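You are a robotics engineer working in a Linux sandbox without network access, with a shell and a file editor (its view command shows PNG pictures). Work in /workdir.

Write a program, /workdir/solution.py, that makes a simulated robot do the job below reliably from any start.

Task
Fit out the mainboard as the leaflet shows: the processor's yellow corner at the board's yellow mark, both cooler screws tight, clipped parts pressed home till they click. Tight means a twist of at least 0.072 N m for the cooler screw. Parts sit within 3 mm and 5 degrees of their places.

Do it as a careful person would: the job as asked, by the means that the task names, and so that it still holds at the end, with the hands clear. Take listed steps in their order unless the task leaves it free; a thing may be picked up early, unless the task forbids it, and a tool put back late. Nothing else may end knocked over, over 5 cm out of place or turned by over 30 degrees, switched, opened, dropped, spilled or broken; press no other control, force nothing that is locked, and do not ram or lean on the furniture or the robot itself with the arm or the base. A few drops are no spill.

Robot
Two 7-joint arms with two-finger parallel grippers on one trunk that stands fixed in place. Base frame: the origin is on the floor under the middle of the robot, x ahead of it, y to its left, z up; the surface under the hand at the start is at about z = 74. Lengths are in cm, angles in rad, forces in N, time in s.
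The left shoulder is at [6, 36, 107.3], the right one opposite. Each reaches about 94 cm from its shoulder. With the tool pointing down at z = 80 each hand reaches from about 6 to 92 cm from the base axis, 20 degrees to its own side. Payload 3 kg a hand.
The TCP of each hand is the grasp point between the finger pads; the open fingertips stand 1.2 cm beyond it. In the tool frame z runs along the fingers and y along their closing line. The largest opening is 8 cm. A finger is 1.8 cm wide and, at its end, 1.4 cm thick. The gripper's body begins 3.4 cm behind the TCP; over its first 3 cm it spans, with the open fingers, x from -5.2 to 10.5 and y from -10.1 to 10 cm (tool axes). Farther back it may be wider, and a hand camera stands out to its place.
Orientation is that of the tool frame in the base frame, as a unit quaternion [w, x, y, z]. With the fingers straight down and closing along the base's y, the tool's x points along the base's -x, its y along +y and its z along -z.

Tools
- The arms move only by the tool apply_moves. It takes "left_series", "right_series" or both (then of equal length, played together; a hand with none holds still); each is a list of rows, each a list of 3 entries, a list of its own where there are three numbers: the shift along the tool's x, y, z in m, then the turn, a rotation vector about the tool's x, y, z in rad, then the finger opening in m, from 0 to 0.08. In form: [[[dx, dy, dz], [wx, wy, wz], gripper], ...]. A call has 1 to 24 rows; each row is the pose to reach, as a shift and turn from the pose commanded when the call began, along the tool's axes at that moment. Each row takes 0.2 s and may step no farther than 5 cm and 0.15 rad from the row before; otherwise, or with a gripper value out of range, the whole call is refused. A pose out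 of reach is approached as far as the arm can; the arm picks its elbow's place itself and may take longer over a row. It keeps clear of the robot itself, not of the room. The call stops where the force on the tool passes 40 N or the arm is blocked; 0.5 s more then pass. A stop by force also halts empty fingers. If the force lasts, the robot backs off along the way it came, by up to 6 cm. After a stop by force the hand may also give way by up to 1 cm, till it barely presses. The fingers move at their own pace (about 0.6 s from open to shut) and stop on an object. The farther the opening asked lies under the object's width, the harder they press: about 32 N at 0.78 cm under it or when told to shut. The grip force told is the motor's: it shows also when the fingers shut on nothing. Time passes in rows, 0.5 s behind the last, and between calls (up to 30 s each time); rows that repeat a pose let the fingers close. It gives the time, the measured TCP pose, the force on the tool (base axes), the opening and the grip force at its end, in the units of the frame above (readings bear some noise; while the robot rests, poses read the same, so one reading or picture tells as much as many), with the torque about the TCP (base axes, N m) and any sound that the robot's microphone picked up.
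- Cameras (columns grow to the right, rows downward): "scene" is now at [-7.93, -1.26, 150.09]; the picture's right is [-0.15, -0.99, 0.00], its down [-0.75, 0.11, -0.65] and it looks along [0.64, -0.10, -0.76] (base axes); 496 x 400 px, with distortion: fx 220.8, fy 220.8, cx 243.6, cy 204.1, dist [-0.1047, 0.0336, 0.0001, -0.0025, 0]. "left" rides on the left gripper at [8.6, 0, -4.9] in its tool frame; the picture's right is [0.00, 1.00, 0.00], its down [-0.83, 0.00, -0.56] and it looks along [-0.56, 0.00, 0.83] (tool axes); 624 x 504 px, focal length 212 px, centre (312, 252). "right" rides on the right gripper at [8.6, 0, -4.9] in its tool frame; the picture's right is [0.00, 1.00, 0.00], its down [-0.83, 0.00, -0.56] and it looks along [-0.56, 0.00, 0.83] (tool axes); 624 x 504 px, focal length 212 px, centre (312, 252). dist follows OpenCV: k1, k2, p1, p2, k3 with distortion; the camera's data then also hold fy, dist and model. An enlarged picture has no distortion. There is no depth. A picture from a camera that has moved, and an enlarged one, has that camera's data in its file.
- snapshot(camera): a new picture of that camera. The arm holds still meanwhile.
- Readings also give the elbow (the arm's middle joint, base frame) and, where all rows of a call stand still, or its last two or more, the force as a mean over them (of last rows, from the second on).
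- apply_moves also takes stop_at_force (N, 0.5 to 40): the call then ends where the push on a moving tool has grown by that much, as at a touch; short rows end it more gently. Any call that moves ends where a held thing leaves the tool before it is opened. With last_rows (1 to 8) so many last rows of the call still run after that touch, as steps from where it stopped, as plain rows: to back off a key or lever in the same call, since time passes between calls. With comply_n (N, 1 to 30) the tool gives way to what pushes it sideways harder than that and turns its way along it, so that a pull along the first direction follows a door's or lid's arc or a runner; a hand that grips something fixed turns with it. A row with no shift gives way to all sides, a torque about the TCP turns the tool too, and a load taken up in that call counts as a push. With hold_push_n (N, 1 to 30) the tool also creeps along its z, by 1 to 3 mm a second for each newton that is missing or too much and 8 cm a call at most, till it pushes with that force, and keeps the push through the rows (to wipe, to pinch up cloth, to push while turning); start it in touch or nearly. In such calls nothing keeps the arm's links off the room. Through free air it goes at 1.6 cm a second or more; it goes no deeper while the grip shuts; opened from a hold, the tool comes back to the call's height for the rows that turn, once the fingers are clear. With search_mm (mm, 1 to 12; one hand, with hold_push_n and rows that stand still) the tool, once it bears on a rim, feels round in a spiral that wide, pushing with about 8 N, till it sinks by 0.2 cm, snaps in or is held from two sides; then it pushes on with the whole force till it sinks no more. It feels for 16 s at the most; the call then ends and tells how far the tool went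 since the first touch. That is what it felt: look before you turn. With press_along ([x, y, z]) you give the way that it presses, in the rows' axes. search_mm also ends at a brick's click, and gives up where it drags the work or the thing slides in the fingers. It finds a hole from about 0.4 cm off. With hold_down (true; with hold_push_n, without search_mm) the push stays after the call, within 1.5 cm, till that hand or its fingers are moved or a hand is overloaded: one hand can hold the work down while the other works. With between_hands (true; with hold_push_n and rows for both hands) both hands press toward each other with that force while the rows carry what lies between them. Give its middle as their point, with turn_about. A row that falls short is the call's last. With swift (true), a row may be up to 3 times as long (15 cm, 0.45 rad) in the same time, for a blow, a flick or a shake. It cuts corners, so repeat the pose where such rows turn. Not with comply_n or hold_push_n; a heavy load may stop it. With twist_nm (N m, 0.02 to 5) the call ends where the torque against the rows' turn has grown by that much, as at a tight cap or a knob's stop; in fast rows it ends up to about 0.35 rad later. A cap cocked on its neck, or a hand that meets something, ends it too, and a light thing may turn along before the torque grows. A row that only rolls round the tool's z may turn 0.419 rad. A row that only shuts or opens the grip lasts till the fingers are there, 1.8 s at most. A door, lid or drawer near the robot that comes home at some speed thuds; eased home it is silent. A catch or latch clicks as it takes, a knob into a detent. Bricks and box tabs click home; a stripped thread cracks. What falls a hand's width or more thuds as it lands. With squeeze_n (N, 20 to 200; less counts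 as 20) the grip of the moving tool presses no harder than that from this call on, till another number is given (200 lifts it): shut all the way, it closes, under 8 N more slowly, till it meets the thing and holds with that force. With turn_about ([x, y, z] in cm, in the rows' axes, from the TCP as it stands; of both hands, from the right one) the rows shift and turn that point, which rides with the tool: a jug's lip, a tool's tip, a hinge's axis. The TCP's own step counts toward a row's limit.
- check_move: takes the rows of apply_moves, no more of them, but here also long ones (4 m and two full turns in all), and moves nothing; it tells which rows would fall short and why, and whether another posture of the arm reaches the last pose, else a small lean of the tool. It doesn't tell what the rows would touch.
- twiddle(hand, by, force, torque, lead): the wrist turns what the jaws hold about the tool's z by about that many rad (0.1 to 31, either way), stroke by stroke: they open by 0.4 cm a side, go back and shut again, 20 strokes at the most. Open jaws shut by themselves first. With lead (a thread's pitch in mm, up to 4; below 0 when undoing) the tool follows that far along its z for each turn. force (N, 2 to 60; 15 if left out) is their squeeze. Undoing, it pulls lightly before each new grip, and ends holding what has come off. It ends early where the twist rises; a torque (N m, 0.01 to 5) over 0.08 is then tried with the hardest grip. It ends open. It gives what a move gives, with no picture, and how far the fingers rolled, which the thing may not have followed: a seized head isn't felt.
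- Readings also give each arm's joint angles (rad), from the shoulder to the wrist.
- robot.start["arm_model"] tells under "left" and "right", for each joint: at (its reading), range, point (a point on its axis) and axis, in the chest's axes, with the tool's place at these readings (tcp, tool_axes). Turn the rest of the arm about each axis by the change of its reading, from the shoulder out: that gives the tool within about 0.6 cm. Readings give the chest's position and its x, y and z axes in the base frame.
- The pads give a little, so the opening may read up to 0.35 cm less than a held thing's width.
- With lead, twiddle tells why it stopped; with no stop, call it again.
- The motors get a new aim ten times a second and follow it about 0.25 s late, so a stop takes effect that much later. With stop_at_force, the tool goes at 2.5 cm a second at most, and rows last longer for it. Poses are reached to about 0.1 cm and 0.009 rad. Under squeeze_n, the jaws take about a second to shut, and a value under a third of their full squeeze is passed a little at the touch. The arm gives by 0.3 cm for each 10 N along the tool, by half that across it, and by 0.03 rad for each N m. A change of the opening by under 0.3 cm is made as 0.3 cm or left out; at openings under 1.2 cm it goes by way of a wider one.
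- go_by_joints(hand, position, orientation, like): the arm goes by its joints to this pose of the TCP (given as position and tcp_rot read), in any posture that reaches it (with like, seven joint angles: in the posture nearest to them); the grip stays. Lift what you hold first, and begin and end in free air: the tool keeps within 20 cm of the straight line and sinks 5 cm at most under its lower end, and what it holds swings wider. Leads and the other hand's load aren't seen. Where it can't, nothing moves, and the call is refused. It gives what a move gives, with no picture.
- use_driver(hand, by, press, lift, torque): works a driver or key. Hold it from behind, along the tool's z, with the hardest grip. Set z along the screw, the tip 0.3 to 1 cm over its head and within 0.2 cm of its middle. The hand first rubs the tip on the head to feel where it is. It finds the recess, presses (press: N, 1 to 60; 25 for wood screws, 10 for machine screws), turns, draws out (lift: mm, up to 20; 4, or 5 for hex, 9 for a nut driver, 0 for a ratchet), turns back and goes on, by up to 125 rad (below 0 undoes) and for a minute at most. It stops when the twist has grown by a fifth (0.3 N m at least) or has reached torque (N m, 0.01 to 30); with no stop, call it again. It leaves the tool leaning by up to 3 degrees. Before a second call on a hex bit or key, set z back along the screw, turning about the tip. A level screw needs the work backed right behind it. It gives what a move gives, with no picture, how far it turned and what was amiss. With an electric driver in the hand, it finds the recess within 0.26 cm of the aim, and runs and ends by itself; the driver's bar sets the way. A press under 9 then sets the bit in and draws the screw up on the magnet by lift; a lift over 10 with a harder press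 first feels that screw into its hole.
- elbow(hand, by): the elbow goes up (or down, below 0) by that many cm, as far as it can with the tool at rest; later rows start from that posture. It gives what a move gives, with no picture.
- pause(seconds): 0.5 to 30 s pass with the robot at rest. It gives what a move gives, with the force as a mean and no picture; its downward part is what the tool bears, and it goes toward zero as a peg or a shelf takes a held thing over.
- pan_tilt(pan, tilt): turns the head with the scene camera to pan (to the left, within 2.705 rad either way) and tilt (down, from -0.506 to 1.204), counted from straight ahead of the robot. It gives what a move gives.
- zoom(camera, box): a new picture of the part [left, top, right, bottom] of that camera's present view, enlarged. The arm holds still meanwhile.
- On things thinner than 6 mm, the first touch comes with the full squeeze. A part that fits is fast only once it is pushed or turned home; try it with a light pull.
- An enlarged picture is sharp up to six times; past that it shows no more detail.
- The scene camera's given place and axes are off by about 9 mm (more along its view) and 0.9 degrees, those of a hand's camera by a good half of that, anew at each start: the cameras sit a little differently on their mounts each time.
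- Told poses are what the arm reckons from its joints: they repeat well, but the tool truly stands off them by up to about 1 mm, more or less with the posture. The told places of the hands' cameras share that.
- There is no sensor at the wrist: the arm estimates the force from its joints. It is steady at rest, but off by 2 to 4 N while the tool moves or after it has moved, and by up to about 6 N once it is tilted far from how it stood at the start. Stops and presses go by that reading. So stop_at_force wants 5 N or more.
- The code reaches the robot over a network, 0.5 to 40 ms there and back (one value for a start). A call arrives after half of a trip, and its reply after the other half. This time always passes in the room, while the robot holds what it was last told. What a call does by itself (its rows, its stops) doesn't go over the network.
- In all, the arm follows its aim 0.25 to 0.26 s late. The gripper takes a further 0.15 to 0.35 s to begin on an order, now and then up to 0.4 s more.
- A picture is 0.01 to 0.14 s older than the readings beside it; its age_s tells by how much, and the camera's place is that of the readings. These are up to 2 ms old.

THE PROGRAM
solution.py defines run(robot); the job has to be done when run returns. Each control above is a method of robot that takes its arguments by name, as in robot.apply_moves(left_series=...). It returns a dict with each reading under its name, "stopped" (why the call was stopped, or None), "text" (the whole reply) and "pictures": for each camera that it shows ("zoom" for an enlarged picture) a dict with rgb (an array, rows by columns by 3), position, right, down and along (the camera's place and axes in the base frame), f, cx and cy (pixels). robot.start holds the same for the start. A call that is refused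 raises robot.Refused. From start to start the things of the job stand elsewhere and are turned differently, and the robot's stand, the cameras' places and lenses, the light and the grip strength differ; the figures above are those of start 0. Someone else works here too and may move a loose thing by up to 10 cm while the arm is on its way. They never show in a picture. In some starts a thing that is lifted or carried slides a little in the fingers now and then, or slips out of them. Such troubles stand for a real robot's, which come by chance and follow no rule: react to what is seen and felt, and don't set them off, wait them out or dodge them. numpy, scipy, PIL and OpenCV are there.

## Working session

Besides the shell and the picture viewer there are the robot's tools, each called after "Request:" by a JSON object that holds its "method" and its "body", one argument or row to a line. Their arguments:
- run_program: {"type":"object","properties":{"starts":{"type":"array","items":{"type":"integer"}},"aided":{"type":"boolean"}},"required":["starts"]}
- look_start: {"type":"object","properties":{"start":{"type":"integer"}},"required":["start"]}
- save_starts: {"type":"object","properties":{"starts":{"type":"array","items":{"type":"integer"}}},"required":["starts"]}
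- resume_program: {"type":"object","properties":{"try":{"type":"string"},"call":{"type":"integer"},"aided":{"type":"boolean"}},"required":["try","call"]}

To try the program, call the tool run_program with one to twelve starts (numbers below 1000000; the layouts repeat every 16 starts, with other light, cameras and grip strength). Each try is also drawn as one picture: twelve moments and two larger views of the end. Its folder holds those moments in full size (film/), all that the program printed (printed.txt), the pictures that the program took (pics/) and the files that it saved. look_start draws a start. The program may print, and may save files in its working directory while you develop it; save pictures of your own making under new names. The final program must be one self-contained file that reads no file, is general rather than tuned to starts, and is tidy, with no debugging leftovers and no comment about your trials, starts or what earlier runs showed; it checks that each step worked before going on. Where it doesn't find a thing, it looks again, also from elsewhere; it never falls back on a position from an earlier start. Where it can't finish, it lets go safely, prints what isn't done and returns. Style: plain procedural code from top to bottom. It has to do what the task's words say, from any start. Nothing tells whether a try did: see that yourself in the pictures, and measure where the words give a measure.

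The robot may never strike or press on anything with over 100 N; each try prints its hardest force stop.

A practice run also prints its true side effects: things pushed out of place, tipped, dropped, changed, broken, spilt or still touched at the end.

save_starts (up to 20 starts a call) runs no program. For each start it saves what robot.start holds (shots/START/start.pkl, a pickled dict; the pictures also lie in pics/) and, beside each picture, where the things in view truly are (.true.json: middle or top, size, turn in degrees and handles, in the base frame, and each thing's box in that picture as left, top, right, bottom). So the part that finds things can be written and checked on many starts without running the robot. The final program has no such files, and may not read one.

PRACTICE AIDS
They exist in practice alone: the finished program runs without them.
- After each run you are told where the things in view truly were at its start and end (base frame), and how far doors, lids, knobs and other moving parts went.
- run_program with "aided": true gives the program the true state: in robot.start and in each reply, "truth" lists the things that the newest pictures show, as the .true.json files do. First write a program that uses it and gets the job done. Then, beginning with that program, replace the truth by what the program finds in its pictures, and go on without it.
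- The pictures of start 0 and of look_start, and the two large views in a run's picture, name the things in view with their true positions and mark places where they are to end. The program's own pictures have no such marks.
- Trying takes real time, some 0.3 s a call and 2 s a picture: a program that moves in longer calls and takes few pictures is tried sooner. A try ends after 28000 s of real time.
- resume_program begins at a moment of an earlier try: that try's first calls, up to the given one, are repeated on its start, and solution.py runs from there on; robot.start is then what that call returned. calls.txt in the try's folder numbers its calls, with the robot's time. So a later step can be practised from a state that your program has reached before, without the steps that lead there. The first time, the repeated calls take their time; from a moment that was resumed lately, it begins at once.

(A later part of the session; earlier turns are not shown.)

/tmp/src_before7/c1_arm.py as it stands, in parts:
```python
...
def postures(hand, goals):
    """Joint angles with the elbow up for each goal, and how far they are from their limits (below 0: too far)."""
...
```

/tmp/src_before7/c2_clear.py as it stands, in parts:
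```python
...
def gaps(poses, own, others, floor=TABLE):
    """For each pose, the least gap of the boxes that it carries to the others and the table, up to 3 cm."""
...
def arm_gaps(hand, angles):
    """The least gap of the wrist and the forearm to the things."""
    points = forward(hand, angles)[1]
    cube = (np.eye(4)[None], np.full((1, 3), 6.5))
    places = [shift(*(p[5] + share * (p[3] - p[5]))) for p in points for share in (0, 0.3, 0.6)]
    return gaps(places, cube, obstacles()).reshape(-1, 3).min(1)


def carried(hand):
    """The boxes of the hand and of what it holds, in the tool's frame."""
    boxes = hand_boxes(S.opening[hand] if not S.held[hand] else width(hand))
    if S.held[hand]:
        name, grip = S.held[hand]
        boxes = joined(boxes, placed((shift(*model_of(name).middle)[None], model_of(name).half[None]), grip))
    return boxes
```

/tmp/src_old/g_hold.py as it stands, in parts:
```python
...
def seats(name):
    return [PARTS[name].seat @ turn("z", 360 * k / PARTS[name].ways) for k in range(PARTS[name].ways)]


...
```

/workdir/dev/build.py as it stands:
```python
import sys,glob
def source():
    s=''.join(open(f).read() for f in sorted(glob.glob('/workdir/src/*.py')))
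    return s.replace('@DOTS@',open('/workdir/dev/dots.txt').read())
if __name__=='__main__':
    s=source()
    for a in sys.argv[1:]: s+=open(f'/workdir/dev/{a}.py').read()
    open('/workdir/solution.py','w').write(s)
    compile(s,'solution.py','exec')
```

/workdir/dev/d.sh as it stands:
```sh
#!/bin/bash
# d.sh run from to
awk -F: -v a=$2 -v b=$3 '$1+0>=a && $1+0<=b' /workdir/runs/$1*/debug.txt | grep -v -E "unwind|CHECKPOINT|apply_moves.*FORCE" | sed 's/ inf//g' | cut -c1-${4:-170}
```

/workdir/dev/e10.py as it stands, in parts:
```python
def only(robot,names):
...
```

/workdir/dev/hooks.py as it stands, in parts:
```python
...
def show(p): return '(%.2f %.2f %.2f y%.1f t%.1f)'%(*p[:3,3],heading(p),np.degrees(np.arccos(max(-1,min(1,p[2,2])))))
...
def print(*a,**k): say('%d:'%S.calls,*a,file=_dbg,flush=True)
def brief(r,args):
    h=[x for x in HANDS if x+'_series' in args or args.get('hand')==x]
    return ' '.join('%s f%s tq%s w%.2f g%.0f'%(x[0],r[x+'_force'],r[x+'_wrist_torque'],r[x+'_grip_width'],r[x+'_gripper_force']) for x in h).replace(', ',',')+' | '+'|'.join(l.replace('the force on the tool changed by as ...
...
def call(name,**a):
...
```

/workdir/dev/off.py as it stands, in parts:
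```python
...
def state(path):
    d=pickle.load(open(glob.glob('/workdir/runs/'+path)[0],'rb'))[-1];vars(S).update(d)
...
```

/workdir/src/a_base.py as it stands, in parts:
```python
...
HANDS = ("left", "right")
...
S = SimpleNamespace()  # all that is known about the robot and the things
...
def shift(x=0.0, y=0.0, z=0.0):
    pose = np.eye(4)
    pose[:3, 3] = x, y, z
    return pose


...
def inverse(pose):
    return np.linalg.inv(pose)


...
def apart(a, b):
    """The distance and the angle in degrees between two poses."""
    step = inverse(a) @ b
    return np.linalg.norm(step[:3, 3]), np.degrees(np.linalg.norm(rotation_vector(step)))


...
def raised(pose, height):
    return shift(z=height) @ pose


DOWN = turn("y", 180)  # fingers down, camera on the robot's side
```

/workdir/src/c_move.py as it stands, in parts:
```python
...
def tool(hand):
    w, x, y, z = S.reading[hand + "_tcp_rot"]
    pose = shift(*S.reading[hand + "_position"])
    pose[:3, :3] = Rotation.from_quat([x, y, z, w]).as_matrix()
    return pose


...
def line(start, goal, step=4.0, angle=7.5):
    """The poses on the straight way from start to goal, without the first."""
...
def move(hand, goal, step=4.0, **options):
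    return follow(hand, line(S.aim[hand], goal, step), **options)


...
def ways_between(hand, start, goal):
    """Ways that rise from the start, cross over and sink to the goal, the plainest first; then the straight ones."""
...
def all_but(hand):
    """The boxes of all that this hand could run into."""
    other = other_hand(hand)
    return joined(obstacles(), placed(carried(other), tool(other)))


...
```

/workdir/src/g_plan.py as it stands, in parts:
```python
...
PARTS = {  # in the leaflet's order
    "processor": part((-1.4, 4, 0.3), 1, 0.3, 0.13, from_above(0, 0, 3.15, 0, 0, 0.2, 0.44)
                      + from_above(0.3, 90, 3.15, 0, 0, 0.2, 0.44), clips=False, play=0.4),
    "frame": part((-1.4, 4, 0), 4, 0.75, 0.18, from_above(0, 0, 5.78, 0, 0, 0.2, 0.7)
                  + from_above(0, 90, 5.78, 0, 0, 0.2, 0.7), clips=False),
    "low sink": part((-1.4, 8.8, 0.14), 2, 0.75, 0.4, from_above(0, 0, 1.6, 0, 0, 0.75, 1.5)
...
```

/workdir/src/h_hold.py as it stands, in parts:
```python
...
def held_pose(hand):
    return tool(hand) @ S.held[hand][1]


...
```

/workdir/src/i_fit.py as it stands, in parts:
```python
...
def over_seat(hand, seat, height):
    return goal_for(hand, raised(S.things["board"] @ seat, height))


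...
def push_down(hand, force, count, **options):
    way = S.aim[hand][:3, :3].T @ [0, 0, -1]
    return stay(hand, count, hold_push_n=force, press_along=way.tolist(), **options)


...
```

```bash
cd /workdir; dev/d.sh 038_start187 871 1100 150 | grep -E "over|lowered|push|search|Trying|in hand|inspect|pick|seated|moved|put down|shut|heard" | cut -c1-160 | tail -14; grep -h -B1 "heard: snap" runs/038_start1*/debug.txt | grep -E "push" | sed 's/(.*) [lr] f/ f/; s/tq.*g[0-9]* |//' | awk '{print $2,$3,$4,$6}' | sort | uniq -c | sort -k3,3n | awk '{printf "%s %s %s; ", $3,$4,$5}' | cut -c1-1500; dev/d.sh 038_start187 764 770 300
```

```text
917: shut 5.59 5.79 l f[-0.6,-0.7,1.7] tq[-0.04,-0.07,0.07] w5.59 g34 | 
920: in hand video card [0.00 0.08 0.00 | 0.1 0.2 -0.4] 0.94 5.59
920: handover (58.17 27.45 80.22 y-0.2 t44.9) [0.30 -0.97 5.30 | 0.0 -0.0 0.0] 2.1
930: in hand video card [0.01 0.02 0.00 | 0.2 -0.1 -0.0] 0.99 5.59
937: shut 2.12 2.1 r f[1.8,2.4,-0.3] tq[-0.46,0.19,0.18] w2.12 g34 | 
942: in hand video card [0.04 -0.03 -0.06 | -0.5 -0.1 0.2] 0.74 2.09
952: in hand video card [0.05 -0.01 -0.04 | 0.1 0.2 -0.2] 0.74 2.09
960: over [-0.05 -0.00 1.13 | -0.2 -0.0 0.1]
961: lowered [-0.05 -0.01 0.38 | 0.0 -0.1 0.1]
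962: push 18 (69.58 2.66 81.26 y4.7 t179.6) r f[-2.2,-2.8,16.8] tq[-0.4,0.63,-0.11] w2.09 g33 | 
963: push 25 (69.58 2.67 81.24 y4.7 t179.7) r f[-5.5,-4.7,22.1] tq[-0.41,0.56,-0.13] w2.09 g34 | 
964:     apply_moves r f[-8.8,-7.0,27.6] tq[-0.44,0.54,-0.07] w2.09 g34 | heard: snap
964: push 30 (69.54 2.62 81.14 y4.7 t179.7) r f[-8.8,-7.0,27.6] tq[-0.44,0.54,-0.07] w2.09 g34 | heard: snap
964: seated [-0.05 -0.03 0.21 | 0.2 0.0 -0.1]
18 f[-0.9,4.5,17.3] ; 18 f[-2.0,-3.2,17.3] ; 18 f[-2.5,-2.0,17.1] ; 18 f[-2.6,5.1,16.5] ; 18 f[-2.7,-3.8,15.7] ; 18 f[-3.0,-2.9,17.3] ; 18 f[-3.2,-2.9,18.0] ; 18 f[-3.3,4.6,15.9] snap; 18 f[-3.4,-3.9,16.7] ; 18 f[-3.4,-4.5,19.2] ; 18 f[-3.7,-1.7,19.2] snap; 18 f[-3.8,5.9,17.2] ; 18 f[-3.9,3.5,15.7] ; 18 f[-4.1,7.9,18.7] ; 18 f[-4.2,5.4,15.8] snap; 18 f[-4.3,7.0,17.6] ; 18 f[-4.4,5.2,19.0] ; 18 f[-4.5,2.5,16.5] ; 18 f[-4.9,-3.3,18.2] ; 18 f[-5.0,-5.0,19.2] ; 18 f[-5.0,1.5,17.2] ; 18 f[-5.3,-3.1,16.5] ; 18 f[-5.4,-2.6,17.8] ; 18 f[-5.5,-2.4,17.1] ; 18 f[-5.5,4.5,17.8] ; 18 f[-5.7,4.5,17.7] ; 18 f[-5.7,6.0,17.0] snap; 18 f[-5.8,3.3,17.7] ; 18 f[-5.9,4.5,16.0] ; 18 f[-6.1,-3.0,18.0] ; 18 f[-6.5,4.0,19.0] ; 18 f[-6.5,6.5,19.0] ; 18 f[-6.6,-2.8,17.0] ; 18 f[-6.7,-1.0,16.3] ; 18 f[-6.7,-2.6,17.4] ; 18 f[-6.7,-5.6,17.3] snap; 18 f[-6.8,4.9,18.3] snap; 18 f[-6.9,-3.7,19.5] ; 18 f[-7.1,5.1,16.1] ; 18 f[-7.2,-3.4,18.2] ; 18 f[-7.7,2.6,17.0] ; 18 f[-8.1,-2.6,18.6] snap; 18 f[-8.9,-2.3,17.3] snap; 18 f[-8.9,-3.6,17.8] ; 18 f[-9.0,-5.2,19.0] snap; 18 f[-9.3,6.0,18.9] ; 18 f[-9.9,4.1,18.1] snap; 25 f[-10.1,-0.5,22.9] ; 25 f[-10.2,-7.2,23.8] snap; 25 f[-10.3,6.6,25.5] snap; 25 f[-10.7,11.4,24.6] snap; 25 f[-10.7,4.6,22.8] snap; 25 f[-10.7,7.8,24.9] snap; 25 f[-11.4,-6.3,22.2] snap; 25 f[-11.5,-4.2,24.6] snap; 25 f[-12.6,4.9,24.4] snap; 25 f[-12.6,7.4,23.2] snap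; 25 f[-13.2,-3.8,25.0] snap; 25 f[-13.6,-6.1,24.3] snap; 25 f[-13.8,-8.2,24.8] ; 25 f[-4.2,-5.3,25.2] snap; 25 f[-4.4,7.6,26.3] snap
764: lowered [-0.03 0.01 0.47 | 0.1 0.0 -0.0]
765: push 18 (69.51 2.64 81.34 y4.8 t179.0) l f[-6.3,3.0,16.1] tq[-0.07,0.07,0.08] w2.09 g34 | 
766: push 25 (69.52 2.65 81.34 y4.8 t179.2) l f[-6.8,4.6,22.9] tq[-0.04,0.35,0.01] w2.09 g34 | 
767: push 30 (69.53 2.65 81.33 y4.8 t179.1) l f[-9.6,5.3,25.8] tq[0.02,-0.31,0.25] w2.09 g34 | 
```

```bash
cd /workdir; sed -n '764,771p;962,968p' runs/038_start187/calls.txt | cut -c1-420; head -3 runs/038_start187/calls.txt | cut -c1-300
```

```text
764 1081.9 s apply_moves
765 1083.6 s apply_moves
766 1085.3 s apply_moves
767 1087.0 s apply_moves
768 1088.1 s apply_moves
769 1089.2 s apply_moves
770 1090.2 s pause
771 1090.2 s zoom
962 1333.7 s apply_moves
963 1335.4 s apply_moves
964 1337.2 s apply_moves
965 1339.4 s apply_moves
966 1340.9 s apply_moves
967 1341.8 s apply_moves
968 1344.7 s apply_moves
1 2.1 s apply_moves
2 5.4 s apply_moves
3 5.4 s zoom
```

```bash
cd /workdir; cat dev/e10.py dev/t11.py dev/t8b.py dev/t10.py; ls /tmp/things* | head -3; ls runs | tail -20 | tr '\n' ' '; du -sh runs; df -h /workdir | tail -1
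```

```text
def only(robot,names):
    start_up(robot)
    get_ready()
    for name in PARTS:
        if name in names:
            install(name);checkpoint(name)
        elif name not in SCREWS and name not in CARDS:
            S.seats[name+' 11']=PARTS[name].seats[0];put('board',S.things['board'])
    clear_hands();say(S.calls,'done')
@guarded
def run(robot):
    global MAX_TROUBLES
    MAX_TROUBLES=4
    only(robot,CARDS)
exec(open('/workdir/dev/t8b.py').read().split("if __name__=='__main__':\n  for s in map(int,sys.argv[1:]):\n    world(s);S.tried")[0])
s=int(sys.argv[1])
world(s);S.tried=[];S.in_stand=IN_STAND
sides={'x90':turn('x',90),'x-90':turn('x',-90),'y90':turn('y',90),'y-90':turn('y',-90),'down':turn('x',180)}
for name in list(PARTS):
    if name in('memory 2',):
        S.things[name]=S.things['board']@PARTS[name].seats[0];continue
    out=[];m=model_of(name);spot=apply(free_spots(name,[shift(z=TABLE)])[0],m.middle)
    depth={'x90':1,'x-90':1,'y90':0,'y-90':0,'down':2}
    for k,R in sides.items():
        if m.half[depth[k]]>2.1*m.half.min() or name in SCREWS and k!='down' or name=='frame': continue
        for yaw in (20,130):
            S.things[name]=flat(*spot[:2],0,yaw)@resting(name,R);t=time.time()
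            try:
                plan,aside=plan_pick(name,False);d=desc(plan,aside)
                if not aside and not np.isfinite(seat_costs(name,plan.hand,SimpleNamespace(grasp=plan.hold.grasp[None],span=np.array([plan.hold.span])))[0]): d+=' PASS'
            except Trouble as e: d='NONE'
            out.append('%s:%s%s'%(k,d,' %.0fs'%(time.time()-t) if time.time()-t>10 else ''))
    _print(name,spot[:2].round(),'; '.join(out),flush=True)
    S.things[name]=S.things['board']@PARTS[name].seats[0]
    if name=='screw 2':
        spot=apply(free_spots('fan')[0],[0,0,0]);old=S.things['driver']
        for yaw in (0,90,180,270):
            S.things['driver']=flat(40,-30,0,yaw)@resting('driver',turn('y',90))
            try: _print('driver',yaw,desc(plan_driver()))
            except Trouble as e: _print('driver',yaw,e)
        S.things['driver']=old
exec(open('/workdir/dev/t8.py').read().split("if __name__=='__main__':\n  for")[0])
_print=print
def print(*a,**k): pass
def desc(plan,aside=False): return '%s%s lean%.0f'%(plan.hand[0],' ASIDE'*aside,np.degrees(np.arccos(min(1,-(plan.pose@plan.hold.reach)[2,2]))))
if __name__=='__main__':
  for s in map(int,sys.argv[1:]):
    world(s);S.tried=[];S.in_stand=IN_STAND;out=[]
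    for name in PARTS:
        t=time.time()
        try:
            plan,aside=plan_pick(name,False);d=desc(plan,aside)
            if d[1:]!=' lean0': out.append(name+': '+d)
        except Trouble as e: out.append('TROUBLE %s'%e)
        if time.time()-t>12: out.append('slow %s %.1f'%(name,time.time()-t))
        S.things[name]=S.things['board']@PARTS[name].seats[0]
        if name=='screw 2':
            try: out.append('driver '+desc(plan_driver()))
            except Trouble as e: out.append('TROUBLE %s'%e)
    _print(s,'; '.join(out),flush=True)
exec(open('/workdir/dev/t4.py').read().split("if __name__")[0])
_print=print
def print(*a,**k): pass
for s in map(int,sys.argv[1:]):
    V,T=survey_of(s);S.table_edge=table_edge(V);S.held=dict.fromkeys(HANDS);S.seats={}
    S.things={'board':search('board',blanked(V,[]))[0][0]}
    take_stock(V)
    bad=[n+' '+err(n,S.things[n],T) for n in S.things if err(n,S.things[n],T)[0]=='d' and float(err(n,S.things[n],T)[1:].split()[0])>1.5]
    _print(s,'leaflet',show(S.things['leaflet']),'stand',show(S.things['stand']),bad,flush=True)
    pickle.dump((S.things,S.table_edge,T),open(f'/tmp/things{s}.pkl','wb'))
/tmp/things0.pkl
/tmp/things1.pkl
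/tmp/things10.pkl
036_start144 036_start145 036_start146 036_start147 036_start148 036_start149 037_start160 037_start161 037_start165 037_start169 037_start170 037_start174 038_start177 038_start178 038_start179 038_start180 038_start182 038_start183 038_start185 038_start187 6.7G	runs
/dev/vda        252G  8.3G   73G  11% /
```

```bash
cd /workdir; cat > dev/e11.py <<'E'
def press_home(hand):
    def log(t): print(t, show(tool(hand)), brief(S.reading, {hand + "_series": 0}))
    log('touch');call('pause',seconds=1.0);log('paused')
    if S.held[hand][0]=='low sink':
        push_down(hand,12,6);log('push12');call('pause',seconds=1.0);log('paused')
        move(hand,raised(S.aim[hand],0.2));log('up .2')
        move(hand,raised(S.aim[hand],0.2));log('up .2')
    total=np.zeros(3)
    for wanted in (10,15,20,24,28,31,34,36):
        f=np.array(S.reading[hand+'_force'])
        step=np.array([f[0]*0.012,f[1]*0.012,-np.clip(wanted-f[2],0,8)*0.022]);total+=step
        move(hand,shift(*step)@S.aim[hand]);log('own %d %s'%(wanted,total.round(2)))
        if 'snap' in S.sounds: break
    call('pause',seconds=1.0);log('paused')
    for k in range(4):
        f=np.array(S.reading[hand+'_force'])
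        if f[2]<4: break
        step=np.array([f[0]*0.012,f[1]*0.012,f[2]*0.02]);total+=step
        move(hand,shift(*step)@S.aim[hand]);log('ease %s'%total.round(2))
    return 'snap' in S.sounds
@guarded
def run(robot):
    global MAX_TROUBLES
    MAX_TROUBLES=3
    only(robot,('low sink','chipset sink','memory 1','video card'))
E
python3 dev/build.py hooks e10 e11
```

```text
(no output)
```

Request:
{"method": "run_program", "body": {
  "starts": [187,190],
  "aided": true
}}

```text
start 187: the program ran to its end; ended at 506 s after 427 calls; force stops 0; side effects: none; picture: runs/039_start187/film.png
truly, at the start (base frame, cm): bare mainboard middle [67.1, -3.1, 76.1], turned -175.0 degrees; processor middle [57.5, 15.6, 75.7], turned -57.0 degrees; socket frame middle [78.8, 27.7, 74.4], turned -153.0 degrees; processor cooler middle [90.8, 27.3, 75.8], turned -155.0 degrees; tall regulator heat sink middle [54.3, 25.6, 75.1], turned 36.0 degrees; low regulator heat sink middle [85.7, 35.8, 74.7], turned 162.0 degrees; chipset heat sink middle [55.8, 39.1, 74.6], turned -66.0 degrees; drive heat sink middle [69.9, 39.9, 74.5], turned 55.0 degrees; cooler screw middle [64.6, 21.4, 74.4], turned 4.0 degrees; cooler fan middle [83.9, 44.3, 74.7], turned 100.0 degrees; memory stick middle [61.5, -30.6, 76.3], turned 177.0 degrees; memory stick middle [65.9, -30.8, 76.3], turned 177.0 degrees; video card middle [72.4, -18.9, 75.1], turned 1.0 degrees; network card middle [71.8, -31.7, 77.6], turned -93.0 degrees; processor rest middle [57.5, 15.6, 74.7], turned -57.0 degrees; card holder middle [71.8, -32.2, 75.4], turned -93.0 degrees
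truly, at the end (base frame, cm): bare mainboard middle [67.1, -3.0, 76.1], turned -175.0 degrees; processor middle [57.5, 15.6, 75.7], turned -57.0 degrees; socket frame middle [78.8, 27.7, 74.4], turned -153.0 degrees; processor cooler middle [90.8, 27.3, 75.8], turned -155.0 degrees; tall regulator heat sink middle [54.3, 25.6, 75.1], turned 36.0 degrees; low regulator heat sink middle [69.2, -11.7, 76.5], turned -175.0 degrees; chipset heat sink middle [58.5, 3.0, 76.4], turned 5.0 degrees; drive heat sink middle [69.9, 39.9, 74.5], turned 55.0 degrees; cooler screw middle [64.6, 21.4, 74.4], turned 4.0 degrees; cooler fan middle [83.9, 44.3, 74.7], turned 100.0 degrees; memory stick middle [60.8, -6.4, 77.6], turned -175.0 degrees; memory stick middle [65.9, -30.8, 76.3], turned 177.0 degrees; video card middle [68.1, 2.4, 79.2], turned -175.0 degrees; network card middle [71.8, -31.7, 77.6], turned -93.0 degrees; card holder middle [71.8, -32.2, 75.4], turned -93.0 degrees
427 done

start 190: the program ran to its end; ended at 340 s after 253 calls; force stops 0; side effects: none; picture: runs/039_start190/film.png
truly, at the start (base frame, cm): bare mainboard middle [64.3, -2.9, 76.1], turned -88.0 degrees; processor middle [54.0, 15.0, 75.7], turned -89.0 degrees; socket frame middle [48.8, 26.8, 74.4], turned 57.0 degrees; processor cooler middle [89.8, 25.7, 75.8], turned 73.0 degrees; tall regulator heat sink middle [49.1, 46.5, 75.1], turned 150.0 degrees; low regulator heat sink middle [84.7, 43.1, 74.7], turned 9.0 degrees; chipset heat sink middle [66.8, 22.8, 74.6], turned 177.0 degrees; drive heat sink middle [64.4, 41.4, 74.5], turned 114.0 degrees; cooler screw middle [56.6, 21.0, 74.4], turned -78.0 degrees; cooler fan middle [74.6, 39.1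, 74.7], turned 40.0 degrees; memory stick middle [53.1, -33.2, 76.3], turned -167.0 degrees; memory stick middle [57.3, -32.2, 76.3], turned -167.0 degrees; video card middle [70.7, -29.5, 78.0], turned -77.0 degrees; network card middle [63.3, -31.4, 77.6], turned -77.0 degrees; processor rest middle [54.0, 15.0, 74.7], turned -89.0 degrees; screw block middle [65.3, 14.5, 74.7], turned 0.0 degrees
truly, at the end (base frame, cm): bare mainboard middle [64.3, -2.9, 76.1], turned -88.0 degrees; processor middle [54.0, 15.0, 75.7], turned -89.0 degrees; socket frame middle [48.8, 26.8, 74.4], turned 57.0 degrees; processor cooler middle [89.8, 25.7, 75.8], turned 73.0 degrees; tall regulator heat sink middle [49.1, 46.5, 75.1], turned 150.0 degrees; low regulator heat sink middle [73.0, -1.2, 76.5], turned 92.0 degrees; chipset heat sink middle [57.8, -11.1, 76.4], turned -88.0 degrees; drive heat sink middle [64.4, 41.4, 74.5], turned 114.0 degrees; cooler screw middle [56.6, 21.0, 74.4], turned -78.0 degrees; cooler screw middle [75.3, 18.0, 74.4], turned -37.0 degrees; cooler fan middle [74.6, 39.1, 74.7], turned 40.0 degrees; memory stick middle [67.3, -9.4, 77.6], turned -88.0 degrees; memory stick middle [57.2, -32.3, 76.3], turned -167.0 degrees; video card middle [58.9, -1.6, 79.2], turned -88.0 degrees; network card middle [63.1, -31.4, 77.6], turned -77.0 degrees; card holder middle [63.2, -31.9, 75.4], turned -77.0 degrees
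253 done
```

```bash
cd /workdir; grep -E "^[0-9]+: (touch|paused|push12|up |own|ease|seated)" runs/039_start187/debug.txt | sed 's/ y[-0-9.]* t[0-9.]*)/)/; s/tq.*g[0-9]* |//' | cut -c1-110; echo; grep -E "^[0-9]+: (own|seated)" runs/039_start190/debug.txt | grep -B1 -E "snap" | sed 's/ y[-0-9.]* t[0-9.]*)/)/; s/tq.*g[0-9]* |//' | cut -c1-110
```

```text
94: touch (69.44 -11.60 77.99) l f[0.4,0.6,-0.9]  stopped in row 7 (left hand): FORCE
95: paused (69.44 -11.60 78.01) l f[0.4,0.5,-1.2]  
96: push12 (69.47 -11.68 78.00) l f[-4.8,5.6,11.1]  
97: paused (69.47 -11.68 78.00) l f[-4.6,5.5,10.8]  
98: up .2 (69.47 -11.68 78.01) l f[-3.2,4.3,7.8]  
99: up .2 (69.47 -11.67 78.01) l f[-1.9,2.9,4.4]  
100: own 10 [-0.02  0.03 -0.12] (69.47 -11.67 78.01) l f[-1.3,1.4,5.1]  
101: own 15 [-0.04  0.05 -0.3 ] (69.47 -11.67 78.01) l f[-2.4,2.3,8.3]  
102: own 20 [-0.07  0.08 -0.48] (69.47 -11.67 78.00) l f[-1.2,2.6,10.7]  
103: own 24 [-0.08  0.11 -0.65] (69.46 -11.67 77.99) l f[-1.6,2.0,13.4]  
104: own 28 [-0.1   0.13 -0.83] (69.46 -11.67 77.99) l f[-2.4,2.5,15.0]  
105: own 31 [-0.13  0.16 -1.  ] (69.42 -11.64 77.87) l f[-4.8,4.4,17.8]  heard: snap
106: paused (69.42 -11.64 77.87) l f[-5.1,4.6,17.5]  
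107: ease [-0.19  0.22 -0.65] (69.42 -11.64 77.87) l f[-1.2,1.4,11.9]  
108: ease [-0.21  0.24 -0.42] (69.42 -11.63 77.87) l f[6.5,-4.9,4.5]  
109: ease [-0.13  0.18 -0.33] (69.42 -11.64 77.87) l f[1.0,-0.4,6.9]  
110: ease [-0.12  0.17 -0.19] (69.42 -11.64 77.87) l f[2.5,-1.9,3.4]  
110: seated [-0.03 -0.01 0.05 | -0.3 -0.1 0.2]
140: touch (58.42 3.05 77.88) l f[-0.5,0.2,1.5]  stopped in row 8 (left hand): FORCE
141: paused (58.43 3.05 77.89) l f[-0.7,0.1,1.3]  
142: own 10 [-0.01  0.   -0.18] (58.45 3.05 77.87) l f[-2.0,1.2,5.3]  
143: own 15 [-0.03  0.02 -0.35] (58.44 3.05 77.87) l f[-1.0,1.2,7.4]  
144: own 20 [-0.04  0.03 -0.53] (58.45 3.05 77.86) l f[-2.4,2.5,11.4]  
145: own 24 [-0.07  0.06 -0.7 ] (58.45 3.06 77.85) l f[-4.0,1.6,15.6]  
146: own 28 [-0.12  0.08 -0.88] (58.45 3.06 77.84) l f[-5.2,2.1,18.0]  
147: own 31 [-0.18  0.1  -1.06] (58.43 3.08 77.78) l f[-4.5,2.9,21.0]  heard: snap
148: paused (58.43 3.08 77.78) l f[-4.7,2.9,21.3]  
149: ease [-0.24  0.14 -0.63] (58.43 3.08 77.78) l f[0.2,0.0,10.1]  
150: ease [-0.24  0.14 -0.43] (58.43 3.08 77.78) l f[2.2,-0.9,6.0]  
151: ease [-0.21  0.13 -0.31] (58.43 3.08 77.78) l f[3.3,-2.0,3.7]  
151: seated [0.01 0.03 0.01 | -0.2 -0.1 -0.0]
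184: touch (60.81 -6.39 79.34) r f[0.4,-1.0,3.3]  
185: paused (60.81 -6.39 79.34) r f[0.4,-1.1,3.2]  
186: own 10 [ 0.   -0.01 -0.15] (60.82 -6.39 79.33) r f[-1.6,-2.0,8.0]  
187: own 15 [-0.01 -0.04 -0.3 ] (60.83 -6.39 79.33) r f[-2.2,-2.4,10.0]  
188: own 20 [-0.04 -0.07 -0.48] (60.82 -6.39 79.32) r f[-1.7,-2.9,13.4]  
189: own 24 [-0.06 -0.1  -0.66] (60.83 -6.38 79.32) r f[-2.7,-1.7,17.3]  
190: own 28 [-0.09 -0.12 -0.83] (60.84 -6.38 79.31) r f[-3.3,-2.2,19.2]  
191: own 31 [-0.13 -0.15 -1.01] (60.84 -6.38 79.30) r f[-2.8,-2.5,22.4]  
192: own 34 [-0.17 -0.18 -1.18] (60.77 -6.37 79.22) r f[-4.2,-1.1,24.5]  heard: snap
193: paused (60.77 -6.37 79.22) r f[-4.6,-1.4,25.0]  
194: ease [-0.22 -0.19 -0.68] (60.77 -6.37 79.22) r f[1.6,1.5,13.2]  
195: ease [-0.2  -0.18 -0.42] (60.77 -6.37 79.22) r f[4.1,2.8,7.3]  
196: ease [-0.15 -0.14 -0.27] (60.77 -6.37 79.22) r f[4.7,1.4,5.4]  
197: ease [-0.1  -0.13 -0.17] (60.77 -6.37 79.22) r f[2.8,1.2,4.1]  
197: seated [-0.04 0.03 -0.05 | 0.0 0.4 0.1]
272: touch (69.62 2.56 81.53) l f[2.2,1.0,0.0]  stopped in row 8 (left hand): FORCE
273: paused (69.61 2.56 81.53) l f[2.1,1.3,0.2]  
274: own 10 [ 0.03  0.02 -0.18] (69.61 2.56 81.52) l f[0.1,1.9,3.3]  
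275: own 15 [ 0.03  0.04 -0.35] (69.60 2.57 81.50) l f[-1.4,1.2,6.7]  
276: own 20 [ 0.01  0.05 -0.53] (69.58 2.57 81.48) l f[0.4,1.6,7.0]  
277: own 24 [ 0.01  0.07 -0.7 ] (69.61 2.58 81.45) l f[-3.5,3.1,11.8]  
278: own 28 [-0.03  0.11 -0.88] (69.55 2.59 81.40) l f[-2.9,1.1,11.8]  
279: own 31 [-0.06  0.12 -1.06] (69.54 2.59 81.37) l f[-4.2,1.3,14.9]  
280: own 34 [-0.11  0.14 -1.23] (69.54 2.60 81.36) l f[-5.1,2.0,18.2]  
281: own 36 [-0.17  0.16 -1.41] (69.54 2.61 81.36) l f[-2.7,2.3,22.1]  
282: paused (69.54 2.61 81.35) l f[-1.8,1.9,19.9]  
283: ease [-0.2   0.18 -1.01] (69.54 2.62 81.35) l f[-0.1,0.6,14.6]  
284: ease [-0.2   0.19 -0.72] (69.49 2.63 81.33) l f[2.9,-1.1,9.5]  
285: ease [-0.16  0.18 -0.53] (69.46 2.64 81.33) l f[2.8,-2.0,4.9]  
286: ease [-0.13  0.15 -0.43] (69.47 2.61 81.33) l f[-0.4,-0.3,4.0]  
299: touch (69.55 2.52 81.48) l f[0.2,1.2,0.4]  stopped in row 9 (left hand): FORCE
300: paused (69.56 2.52 81.50) l f[0.7,1.1,0.1]  
301: own 10 [ 0.01  0.01 -0.18] (69.57 2.51 81.48) l f[-0.8,1.3,2.9]  
302: own 15 [-0.    0.03 -0.35] (69.55 2.52 81.45) l f[-1.3,1.1,5.6]  
303: own 20 [-0.02  0.04 -0.53] (69.53 2.52 81.44) l f[-2.4,1.3,7.8]  
304: own 24 [-0.05  0.06 -0.7 ] (69.52 2.50 81.45) l f[-4.4,2.0,11.5]  
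305: own 28 [-0.1   0.08 -0.88] (69.53 2.50 81.35) l f[-4.1,2.9,14.1]  
306: own 31 [-0.15  0.12 -1.06] (69.53 2.52 81.35) l f[-0.5,1.3,14.6]  
307: own 34 [-0.15  0.13 -1.23] (69.53 2.53 81.34) l f[-2.1,2.4,18.7]  
308: own 36 [-0.18  0.16 -1.41] (69.53 2.53 81.34) l f[-3.9,3.0,20.5]  
309: paused (69.54 2.53 81.34) l f[-4.1,3.6,22.5]  
310: ease [-0.23  0.2  -0.96] (69.54 2.54 81.33) l f[1.0,0.6,12.1]  
311: ease [-0.22  0.21 -0.72] (69.51 2.55 81.33) l f[2.4,0.1,9.4]  
312: ease [-0.19  0.21 -0.53] (69.42 2.56 81.32) l f[1.6,-0.6,4.3]  
313: ease [-0.17  0.21 -0.44] (69.39 2.57 81.36) l f[2.7,-1.2,5.1]  
324: touch (69.52 2.54 81.48) l f[0.4,1.0,-0.1]  stopped in row 8 (left hand): FORCE
325: paused (69.39 2.54 81.38) l f[-0.9,-1.2,-0.3]  
326: own 10 [-0.01 -0.01 -0.18] (69.40 2.52 81.38) l f[-3.8,0.7,0.8]  
327: own 15 [-0.06 -0.01 -0.35] (69.39 2.53 81.35) l f[-3.0,1.0,5.3]  
328: own 20 [-0.09  0.01 -0.53] (69.42 2.57 81.27) l f[-0.8,0.0,5.1]  
329: own 24 [-0.1   0.01 -0.7 ] (69.43 2.57 81.24) l f[0.1,1.4,6.7]  
330: own 28 [-0.1   0.02 -0.88] (69.44 2.57 81.23) l f[-0.9,0.5,10.9]  
331: own 31 [-0.11  0.03 -1.06] (69.44 2.56 81.23) l f[-2.3,1.1,12.5]  
332: own 34 [-0.14  0.04 -1.23] (69.44 2.56 81.22) l f[-4.1,2.1,16.3]  
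333: own 36 [-0.19  0.07 -1.41] (69.43 2.54 81.19) l f[-3.3,2.0,18.7]  
334: paused (69.43 2.54 81.19) l f[-3.2,2.0,18.9]  
335: ease [-0.23  0.09 -1.03] (69.44 2.56 81.22) l f[-0.1,0.6,12.2]  
336: ease [-0.23  0.1  -0.79] (69.43 2.57 81.22) l f[1.8,-0.1,7.9]  
337: ease [-0.21  0.1  -0.63] (69.40 2.57 81.23) l f[2.7,-0.9,4.5]  
338: ease [-0.17  0.09 -0.54] (69.39 2.57 81.23) l f[0.8,-0.8,3.1]  
351: touch (69.65 2.57 81.51) l f[0.1,-0.6,-0.1]  stopped in row 9 (left hand): FORCE
352: paused (69.59 2.58 81.51) l f[2.1,0.3,-0.9]  
353: own 10 [ 0.03  0.   -0.18] (69.61 2.56 81.49) l f[-0.1,0.5,2.6]  
354: own 15 [ 0.02  0.01 -0.35] (69.64 2.55 81.48) l f[-1.9,0.3,6.0]  
355: own 20 [ 0.    0.01 -0.53] (69.60 2.54 81.45) l f[-0.6,-0.1,6.9]  
356: own 24 [-0.01  0.01 -0.7 ] (69.55 2.51 81.32) l f[-1.2,0.6,7.6]  
357: own 28 [-0.02  0.02 -0.88] (69.56 2.50 81.32) l f[-6.7,2.9,13.9]  
358: own 31 [-0.1   0.05 -1.06] (69.57 2.50 81.32) l f[-3.0,2.5,13.2]  
359: own 34 [-0.14  0.08 -1.23] (69.57 2.52 81.32) l f[-3.6,2.1,17.9]  
360: own 36 [-0.18  0.11 -1.41] (69.57 2.53 81.31) l f[-1.8,2.2,20.5]  
361: paused (69.57 2.53 81.31) l f[-3.0,2.5,19.9]  
362: ease [-0.22  0.14 -1.01] (69.57 2.54 81.31) l f[1.6,0.3,13.6]  
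363: ease [-0.2   0.14 -0.74] (69.52 2.56 81.30) l f[2.2,-0.6,7.8]  
364: ease [-0.17  0.14 -0.58] (69.48 2.58 81.29) l f[1.2,-0.4,7.7]  
365: ease [-0.16  0.13 -0.43] (69.47 2.56 81.30) l f[-1.1,0.8,5.0]  
378: touch (69.64 2.54 81.45) l f[0.0,0.9,1.5]  stopped in row 8 (left hand): FORCE
379: paused (69.64 2.54 81.45) l f[0.1,0.9,1.5]  
380: own 10 [ 0.    0.01 -0.18] (69.61 2.54 81.42) l f[0.7,1.5,3.7]  
381: own 15 [ 0.01  0.03 -0.35] (69.61 2.53 81.43) l f[-2.5,2.7,7.3]  
382: own 20 [-0.02  0.06 -0.53] (69.60 2.54 81.40) l f[-2.2,2.9,9.7]  
383: own 24 [-0.05  0.1  -0.7 ] (69.57 2.56 81.37) l f[-3.1,1.9,10.8]  
384: own 28 [-0.08  0.12 -0.88] (69.52 2.55 81.32) l f[-5.6,2.7,14.2]  
385: own 31 [-0.15  0.15 -1.06] (69.49 2.57 81.30) l f[-5.4,2.9,17.0]  
386: own 34 [-0.22  0.19 -1.23] (69.49 2.59 81.29) l f[-2.7,1.1,18.9]  
387: own 36 [-0.25  0.2  -1.41] (69.49 2.60 81.29) l f[-3.5,0.9,20.5]  
388: paused (69.49 2.60 81.28) l f[-3.4,1.5,21.8]  
389: ease [-0.29  0.22 -0.97] (69.49 2.61 81.28) l f[1.2,-0.7,14.3]  
390: ease [-0.27  0.21 -0.69] (69.47 2.63 81.29) l f[2.9,-2.2,7.9]  
391: ease [-0.24  0.18 -0.53] (69.44 2.60 81.29) l f[-0.1,0.0,8.7]  
392: ease [-0.24  0.18 -0.35] (69.36 2.59 81.35) l f[0.9,-0.9,5.0]  
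407: touch (69.48 2.61 81.19) l f[-1.1,0.6,1.3]  the left tool went since the first touch: [-0.12, -0.14, -0.4
408: paused (69.48 2.61 81.19) l f[-0.9,0.4,0.1]  
409: own 10 [-0.01  0.   -0.18] (69.48 2.60 81.19) l f[-2.0,1.3,3.3]  
410: own 15 [-0.03  0.02 -0.35] (69.48 2.59 81.18) l f[-3.6,2.2,7.3]  
411: own 20 [-0.08  0.05 -0.53] (69.48 2.59 81.18) l f[-5.7,1.5,11.5]  
412: own 24 [-0.15  0.06 -0.7 ] (69.48 2.59 81.18) l f[-2.8,1.0,11.5]  
413: own 28 [-0.18  0.08 -0.88] (69.48 2.58 81.17) l f[-4.5,1.8,15.4]  
414: own 31 [-0.23  0.1  -1.06] (69.47 2.58 81.16) l f[-2.6,1.8,17.8]  
415: own 34 [-0.27  0.12 -1.23] (69.46 2.59 81.14) l f[-3.7,0.3,18.4]  
416: own 36 [-0.31  0.12 -1.41] (69.45 2.60 81.06) l f[-3.6,0.0,21.7]  heard: snap
417: paused (69.45 2.60 81.06) l f[-5.4,1.0,23.3]  
418: ease [-0.37  0.14 -0.94] (69.45 2.60 81.06) l f[2.2,-2.2,13.3]  
419: ease [-0.35  0.11 -0.68] (69.44 2.60 81.06) l f[4.9,-3.6,7.9]  
420: ease [-0.29  0.07 -0.52] (69.45 2.60 81.06) l f[2.2,-1.6,5.7]  
421: ease [-0.26  0.05 -0.4 ] (69.45 2.60 81.06) l f[3.7,-2.1,3.4]  
421: seated [-0.02 0.11 0.06 | 0.6 1.4 -0.4]

92: own 28 [-0.17  0.11 -0.8 ] (73.08 -1.24 77.79) l f[-4.3,1.6,15.6]  
93: own 31 [-0.22  0.13 -0.97] (73.05 -1.20 77.69) l f[-3.9,2.2,17.4]  heard: snap
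--
141: own 31 [-0.04  0.13 -1.06] (57.86 -11.29 77.82) l f[-2.1,2.0,16.6]  
142: own 34 [-0.06  0.15 -1.23] (57.82 -11.27 77.75) l f[-3.4,3.3,18.9]  heard: snap
--
198: own 31 [-0.08 -0.06 -1.06] (67.43 -9.44 79.03) r f[-2.5,-0.6,17.2]  
199: own 34 [-0.11 -0.06 -1.23] (67.40 -9.46 78.95) r f[-3.3,-0.7,19.5]  heard: snap
--
242: own 34 [-0.23 -0.13 -1.23] (58.93 -0.21 81.42) r f[-3.6,-2.1,19.5]  
243: own 36 [-0.27 -0.16 -1.41] (58.91 -0.24 81.31) r f[-1.9,-2.8,20.5]  heard: snap
```

```bash
cd /workdir; dev/d.sh 038_start179 805 836 150 | grep -v "TRUE held"; cat >> dev/off.py <<'E'
def fake(widths={}):
    S.reading={}
    for h in HANDS:
        T=S.aim[h];q=Rotation.from_matrix(T[:3,:3]).as_quat()
        S.reading.update({h+'_tcp_rot':[q[3],*q[:3]],h+'_position':T[:3,3],h+'_grip_width':widths.get(h,S.opening[h]),h+'_joint angles':postures(h,[T])[0][0]})
def why(hand,start,goal,others,n=12):
    own=carried(hand);ends=gaps([start,goal],own,others);print('ends',ends,'rooms',postures(hand,[start,goal])[1],'j7',postures(hand,[start,goal])[0][:,6])
    for k,way in enumerate(ways_between(hand,start,goal)):
        fine=np.array([p for a,b in zip([start]+way,way) for p in line(a,b,1.5,4)])
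        lee=[e+0.3*np.linalg.norm(fine[:,:2,3]-p[:2,3],axis=1)-0.15 for e,p in zip(ends,(start,goal))]
        g=gaps(fine,own,others)-np.minimum(np.min(lee,0),1.5);a,room=postures(hand,[start]+way)
        if k%3==0 and k<3*n: print(k,len(way),'top %.0f gap %.2f at %d/%d room %.2f at %d dj %.1f arm %.1f'%(fine[:,2,3].max(),g.min(),g.argmin(),len(g),room[2:].min(),room[2:].argmin(),np.abs(np.diff(a[:,6])).max(),arm_gaps(hand,a).min()))
E
cat > /tmp/x.py <<'E'
exec(open('/workdir/dev/off.py').read())
state('038_start179/state_meeting_822.pkl');fake({'right':5.58})
name='video card';giver='right';taker='left'
pose=held_pose(giver);print(show(pose),{n:show(S.things[n]) for n in ('board','stand','holder','leaflet')})
H=PARTS[name].holds;k=np.argmin([apart(pose@g,S.aim[taker])[1]+apart(pose@g,S.aim[taker])[0] for g in H.grasp]);g=H.grasp[k]
S.aim[taker]=pose@g;S.held[taker]=(name,inverse(g));S.held[giver]=None;S.opening[giver]=7.2
S.aim[giver]=S.aim[giver]@shift(z=-8);fake({'left':2.1})
print('giver park');why(giver,S.aim[giver],shift(48,-52,106)@DOWN,all_but(giver),6)
S.aim[giver]=shift(48,-52,106)@DOWN;fake({'left':2.1})
seat=PARTS[name].seats[0];print('taker');why(taker,S.aim[taker],over_seat(taker,seat,2.4),all_but(taker))
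E
python3 /tmp/x.py
```

```text
807: shut 5.58 5.79 r f[1.4,0.2,-1.3] tq[0.07,0.12,-0.08] w5.58 g36 | 
810: in hand video card [-0.01 0.06 -0.02 | -0.2 0.2 -0.4] 0.89 5.58
810: seat costs
810: handover (57.90 24.20 83.91 y-138.3 t63.6) [0.30 -0.97 5.56 | 0.0 -24.0 0.0] 2.1
819: in hand video card [0.01 0.03 -0.00 | 0.1 -0.1 -0.2] 0.88 5.58
822: taker sees [-0.04 0.04 -0.05 | 0.1 -0.2 0.2] 0.65
825: reach in [-0.00 0.04 -0.03 | 0.1 0.0 0.0]
826: shut 2.11 2.1 l f[1.1,-0.6,-2.4] tq[-0.3,0.16,-0.12] w2.11 g36 | 
831: in hand video card [-0.09 0.04 0.01 | 0.2 -0.3 0.5] 0.8 2.11
831: seat costs 0.4
834: Trying again: the left hand has no clear way
835: put down video card (49.57 28.02 80.97 y40.9 t63.5)
(57.90 24.23 83.91 y-138.2 t63.6) {'board': '(51.92 -14.44 75.60 y0.7 t0.0)', 'stand': '(74.43 -54.07 74.00 y-84.7 t0.0)', 'holder': '(52.61 -43.64 74.00 y-75.7 t0.0)', 'leaflet': '(79.84 -17.23 74.40 y-2.1 t30.0)'}
giver park
ends [2. 3.] rooms [0.357 0.62 ] j7 [ 1.709 -0.364]
0 31 top 106 gap -0.49 at 3/62 room -0.06 at 5 dj 0.1 arm 3.0
3 25 top 106 gap -0.60 at 4/68 room -0.24 at 1 dj 6.1 arm 3.0
6 34 top 109 gap -0.51 at 3/66 room -0.12 at 6 dj 0.1 arm 3.0
9 28 top 109 gap -0.53 at 4/72 room -0.28 at 1 dj 6.1 arm 3.0
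12 37 top 113 gap -0.31 at 3/74 room -0.20 at 8 dj 0.1 arm 3.0
15 31 top 113 gap -0.62 at 4/80 room -0.24 at 2 dj 6.1 arm 3.0
taker
ends [2.252 0.57 ] rooms [0.424 0.53 ] j7 [1.421 1.537]
0 31 top 87 gap -1.30 at 44/62 room 0.02 at 6 dj 3.4 arm 3.0
3 32 top 87 gap -1.60 at 46/64 room -0.08 at 6 dj 3.5 arm 3.0
6 33 top 90 gap 0.15 at 64/66 room -0.08 at 7 dj 3.5 arm 3.0
9 33 top 90 gap -0.11 at 33/66 room -0.23 at 2 dj 6.1 arm 3.0
12 37 top 94 gap 0.15 at 72/74 room -0.24 at 7 dj 6.2 arm 3.0
15 37 top 94 gap 0.15 at 72/74 room -0.14 at 1 dj 5.8 arm 3.0
18 40 top 99 gap 0.15 at 78/80 room -0.29 at 5 dj 6.2 arm 3.0
21 39 top 99 gap 0.15 at 75/78 room -0.05 at 1 dj 5.8 arm 3.0
24 45 top 106 gap 0.15 at 88/90 room -0.26 at 5 dj 6.1 arm 3.0
27 41 top 106 gap 0.15 at 80/82 room -0.15 at 0 dj 5.7 arm 3.0
30 52 top 115 gap 0.15 at 102/104 room -0.23 at 5 dj 6.1 arm 3.0
33 48 top 115 gap 0.15 at 94/96 room -0.20 at 1 dj 5.8 arm 3.0
```

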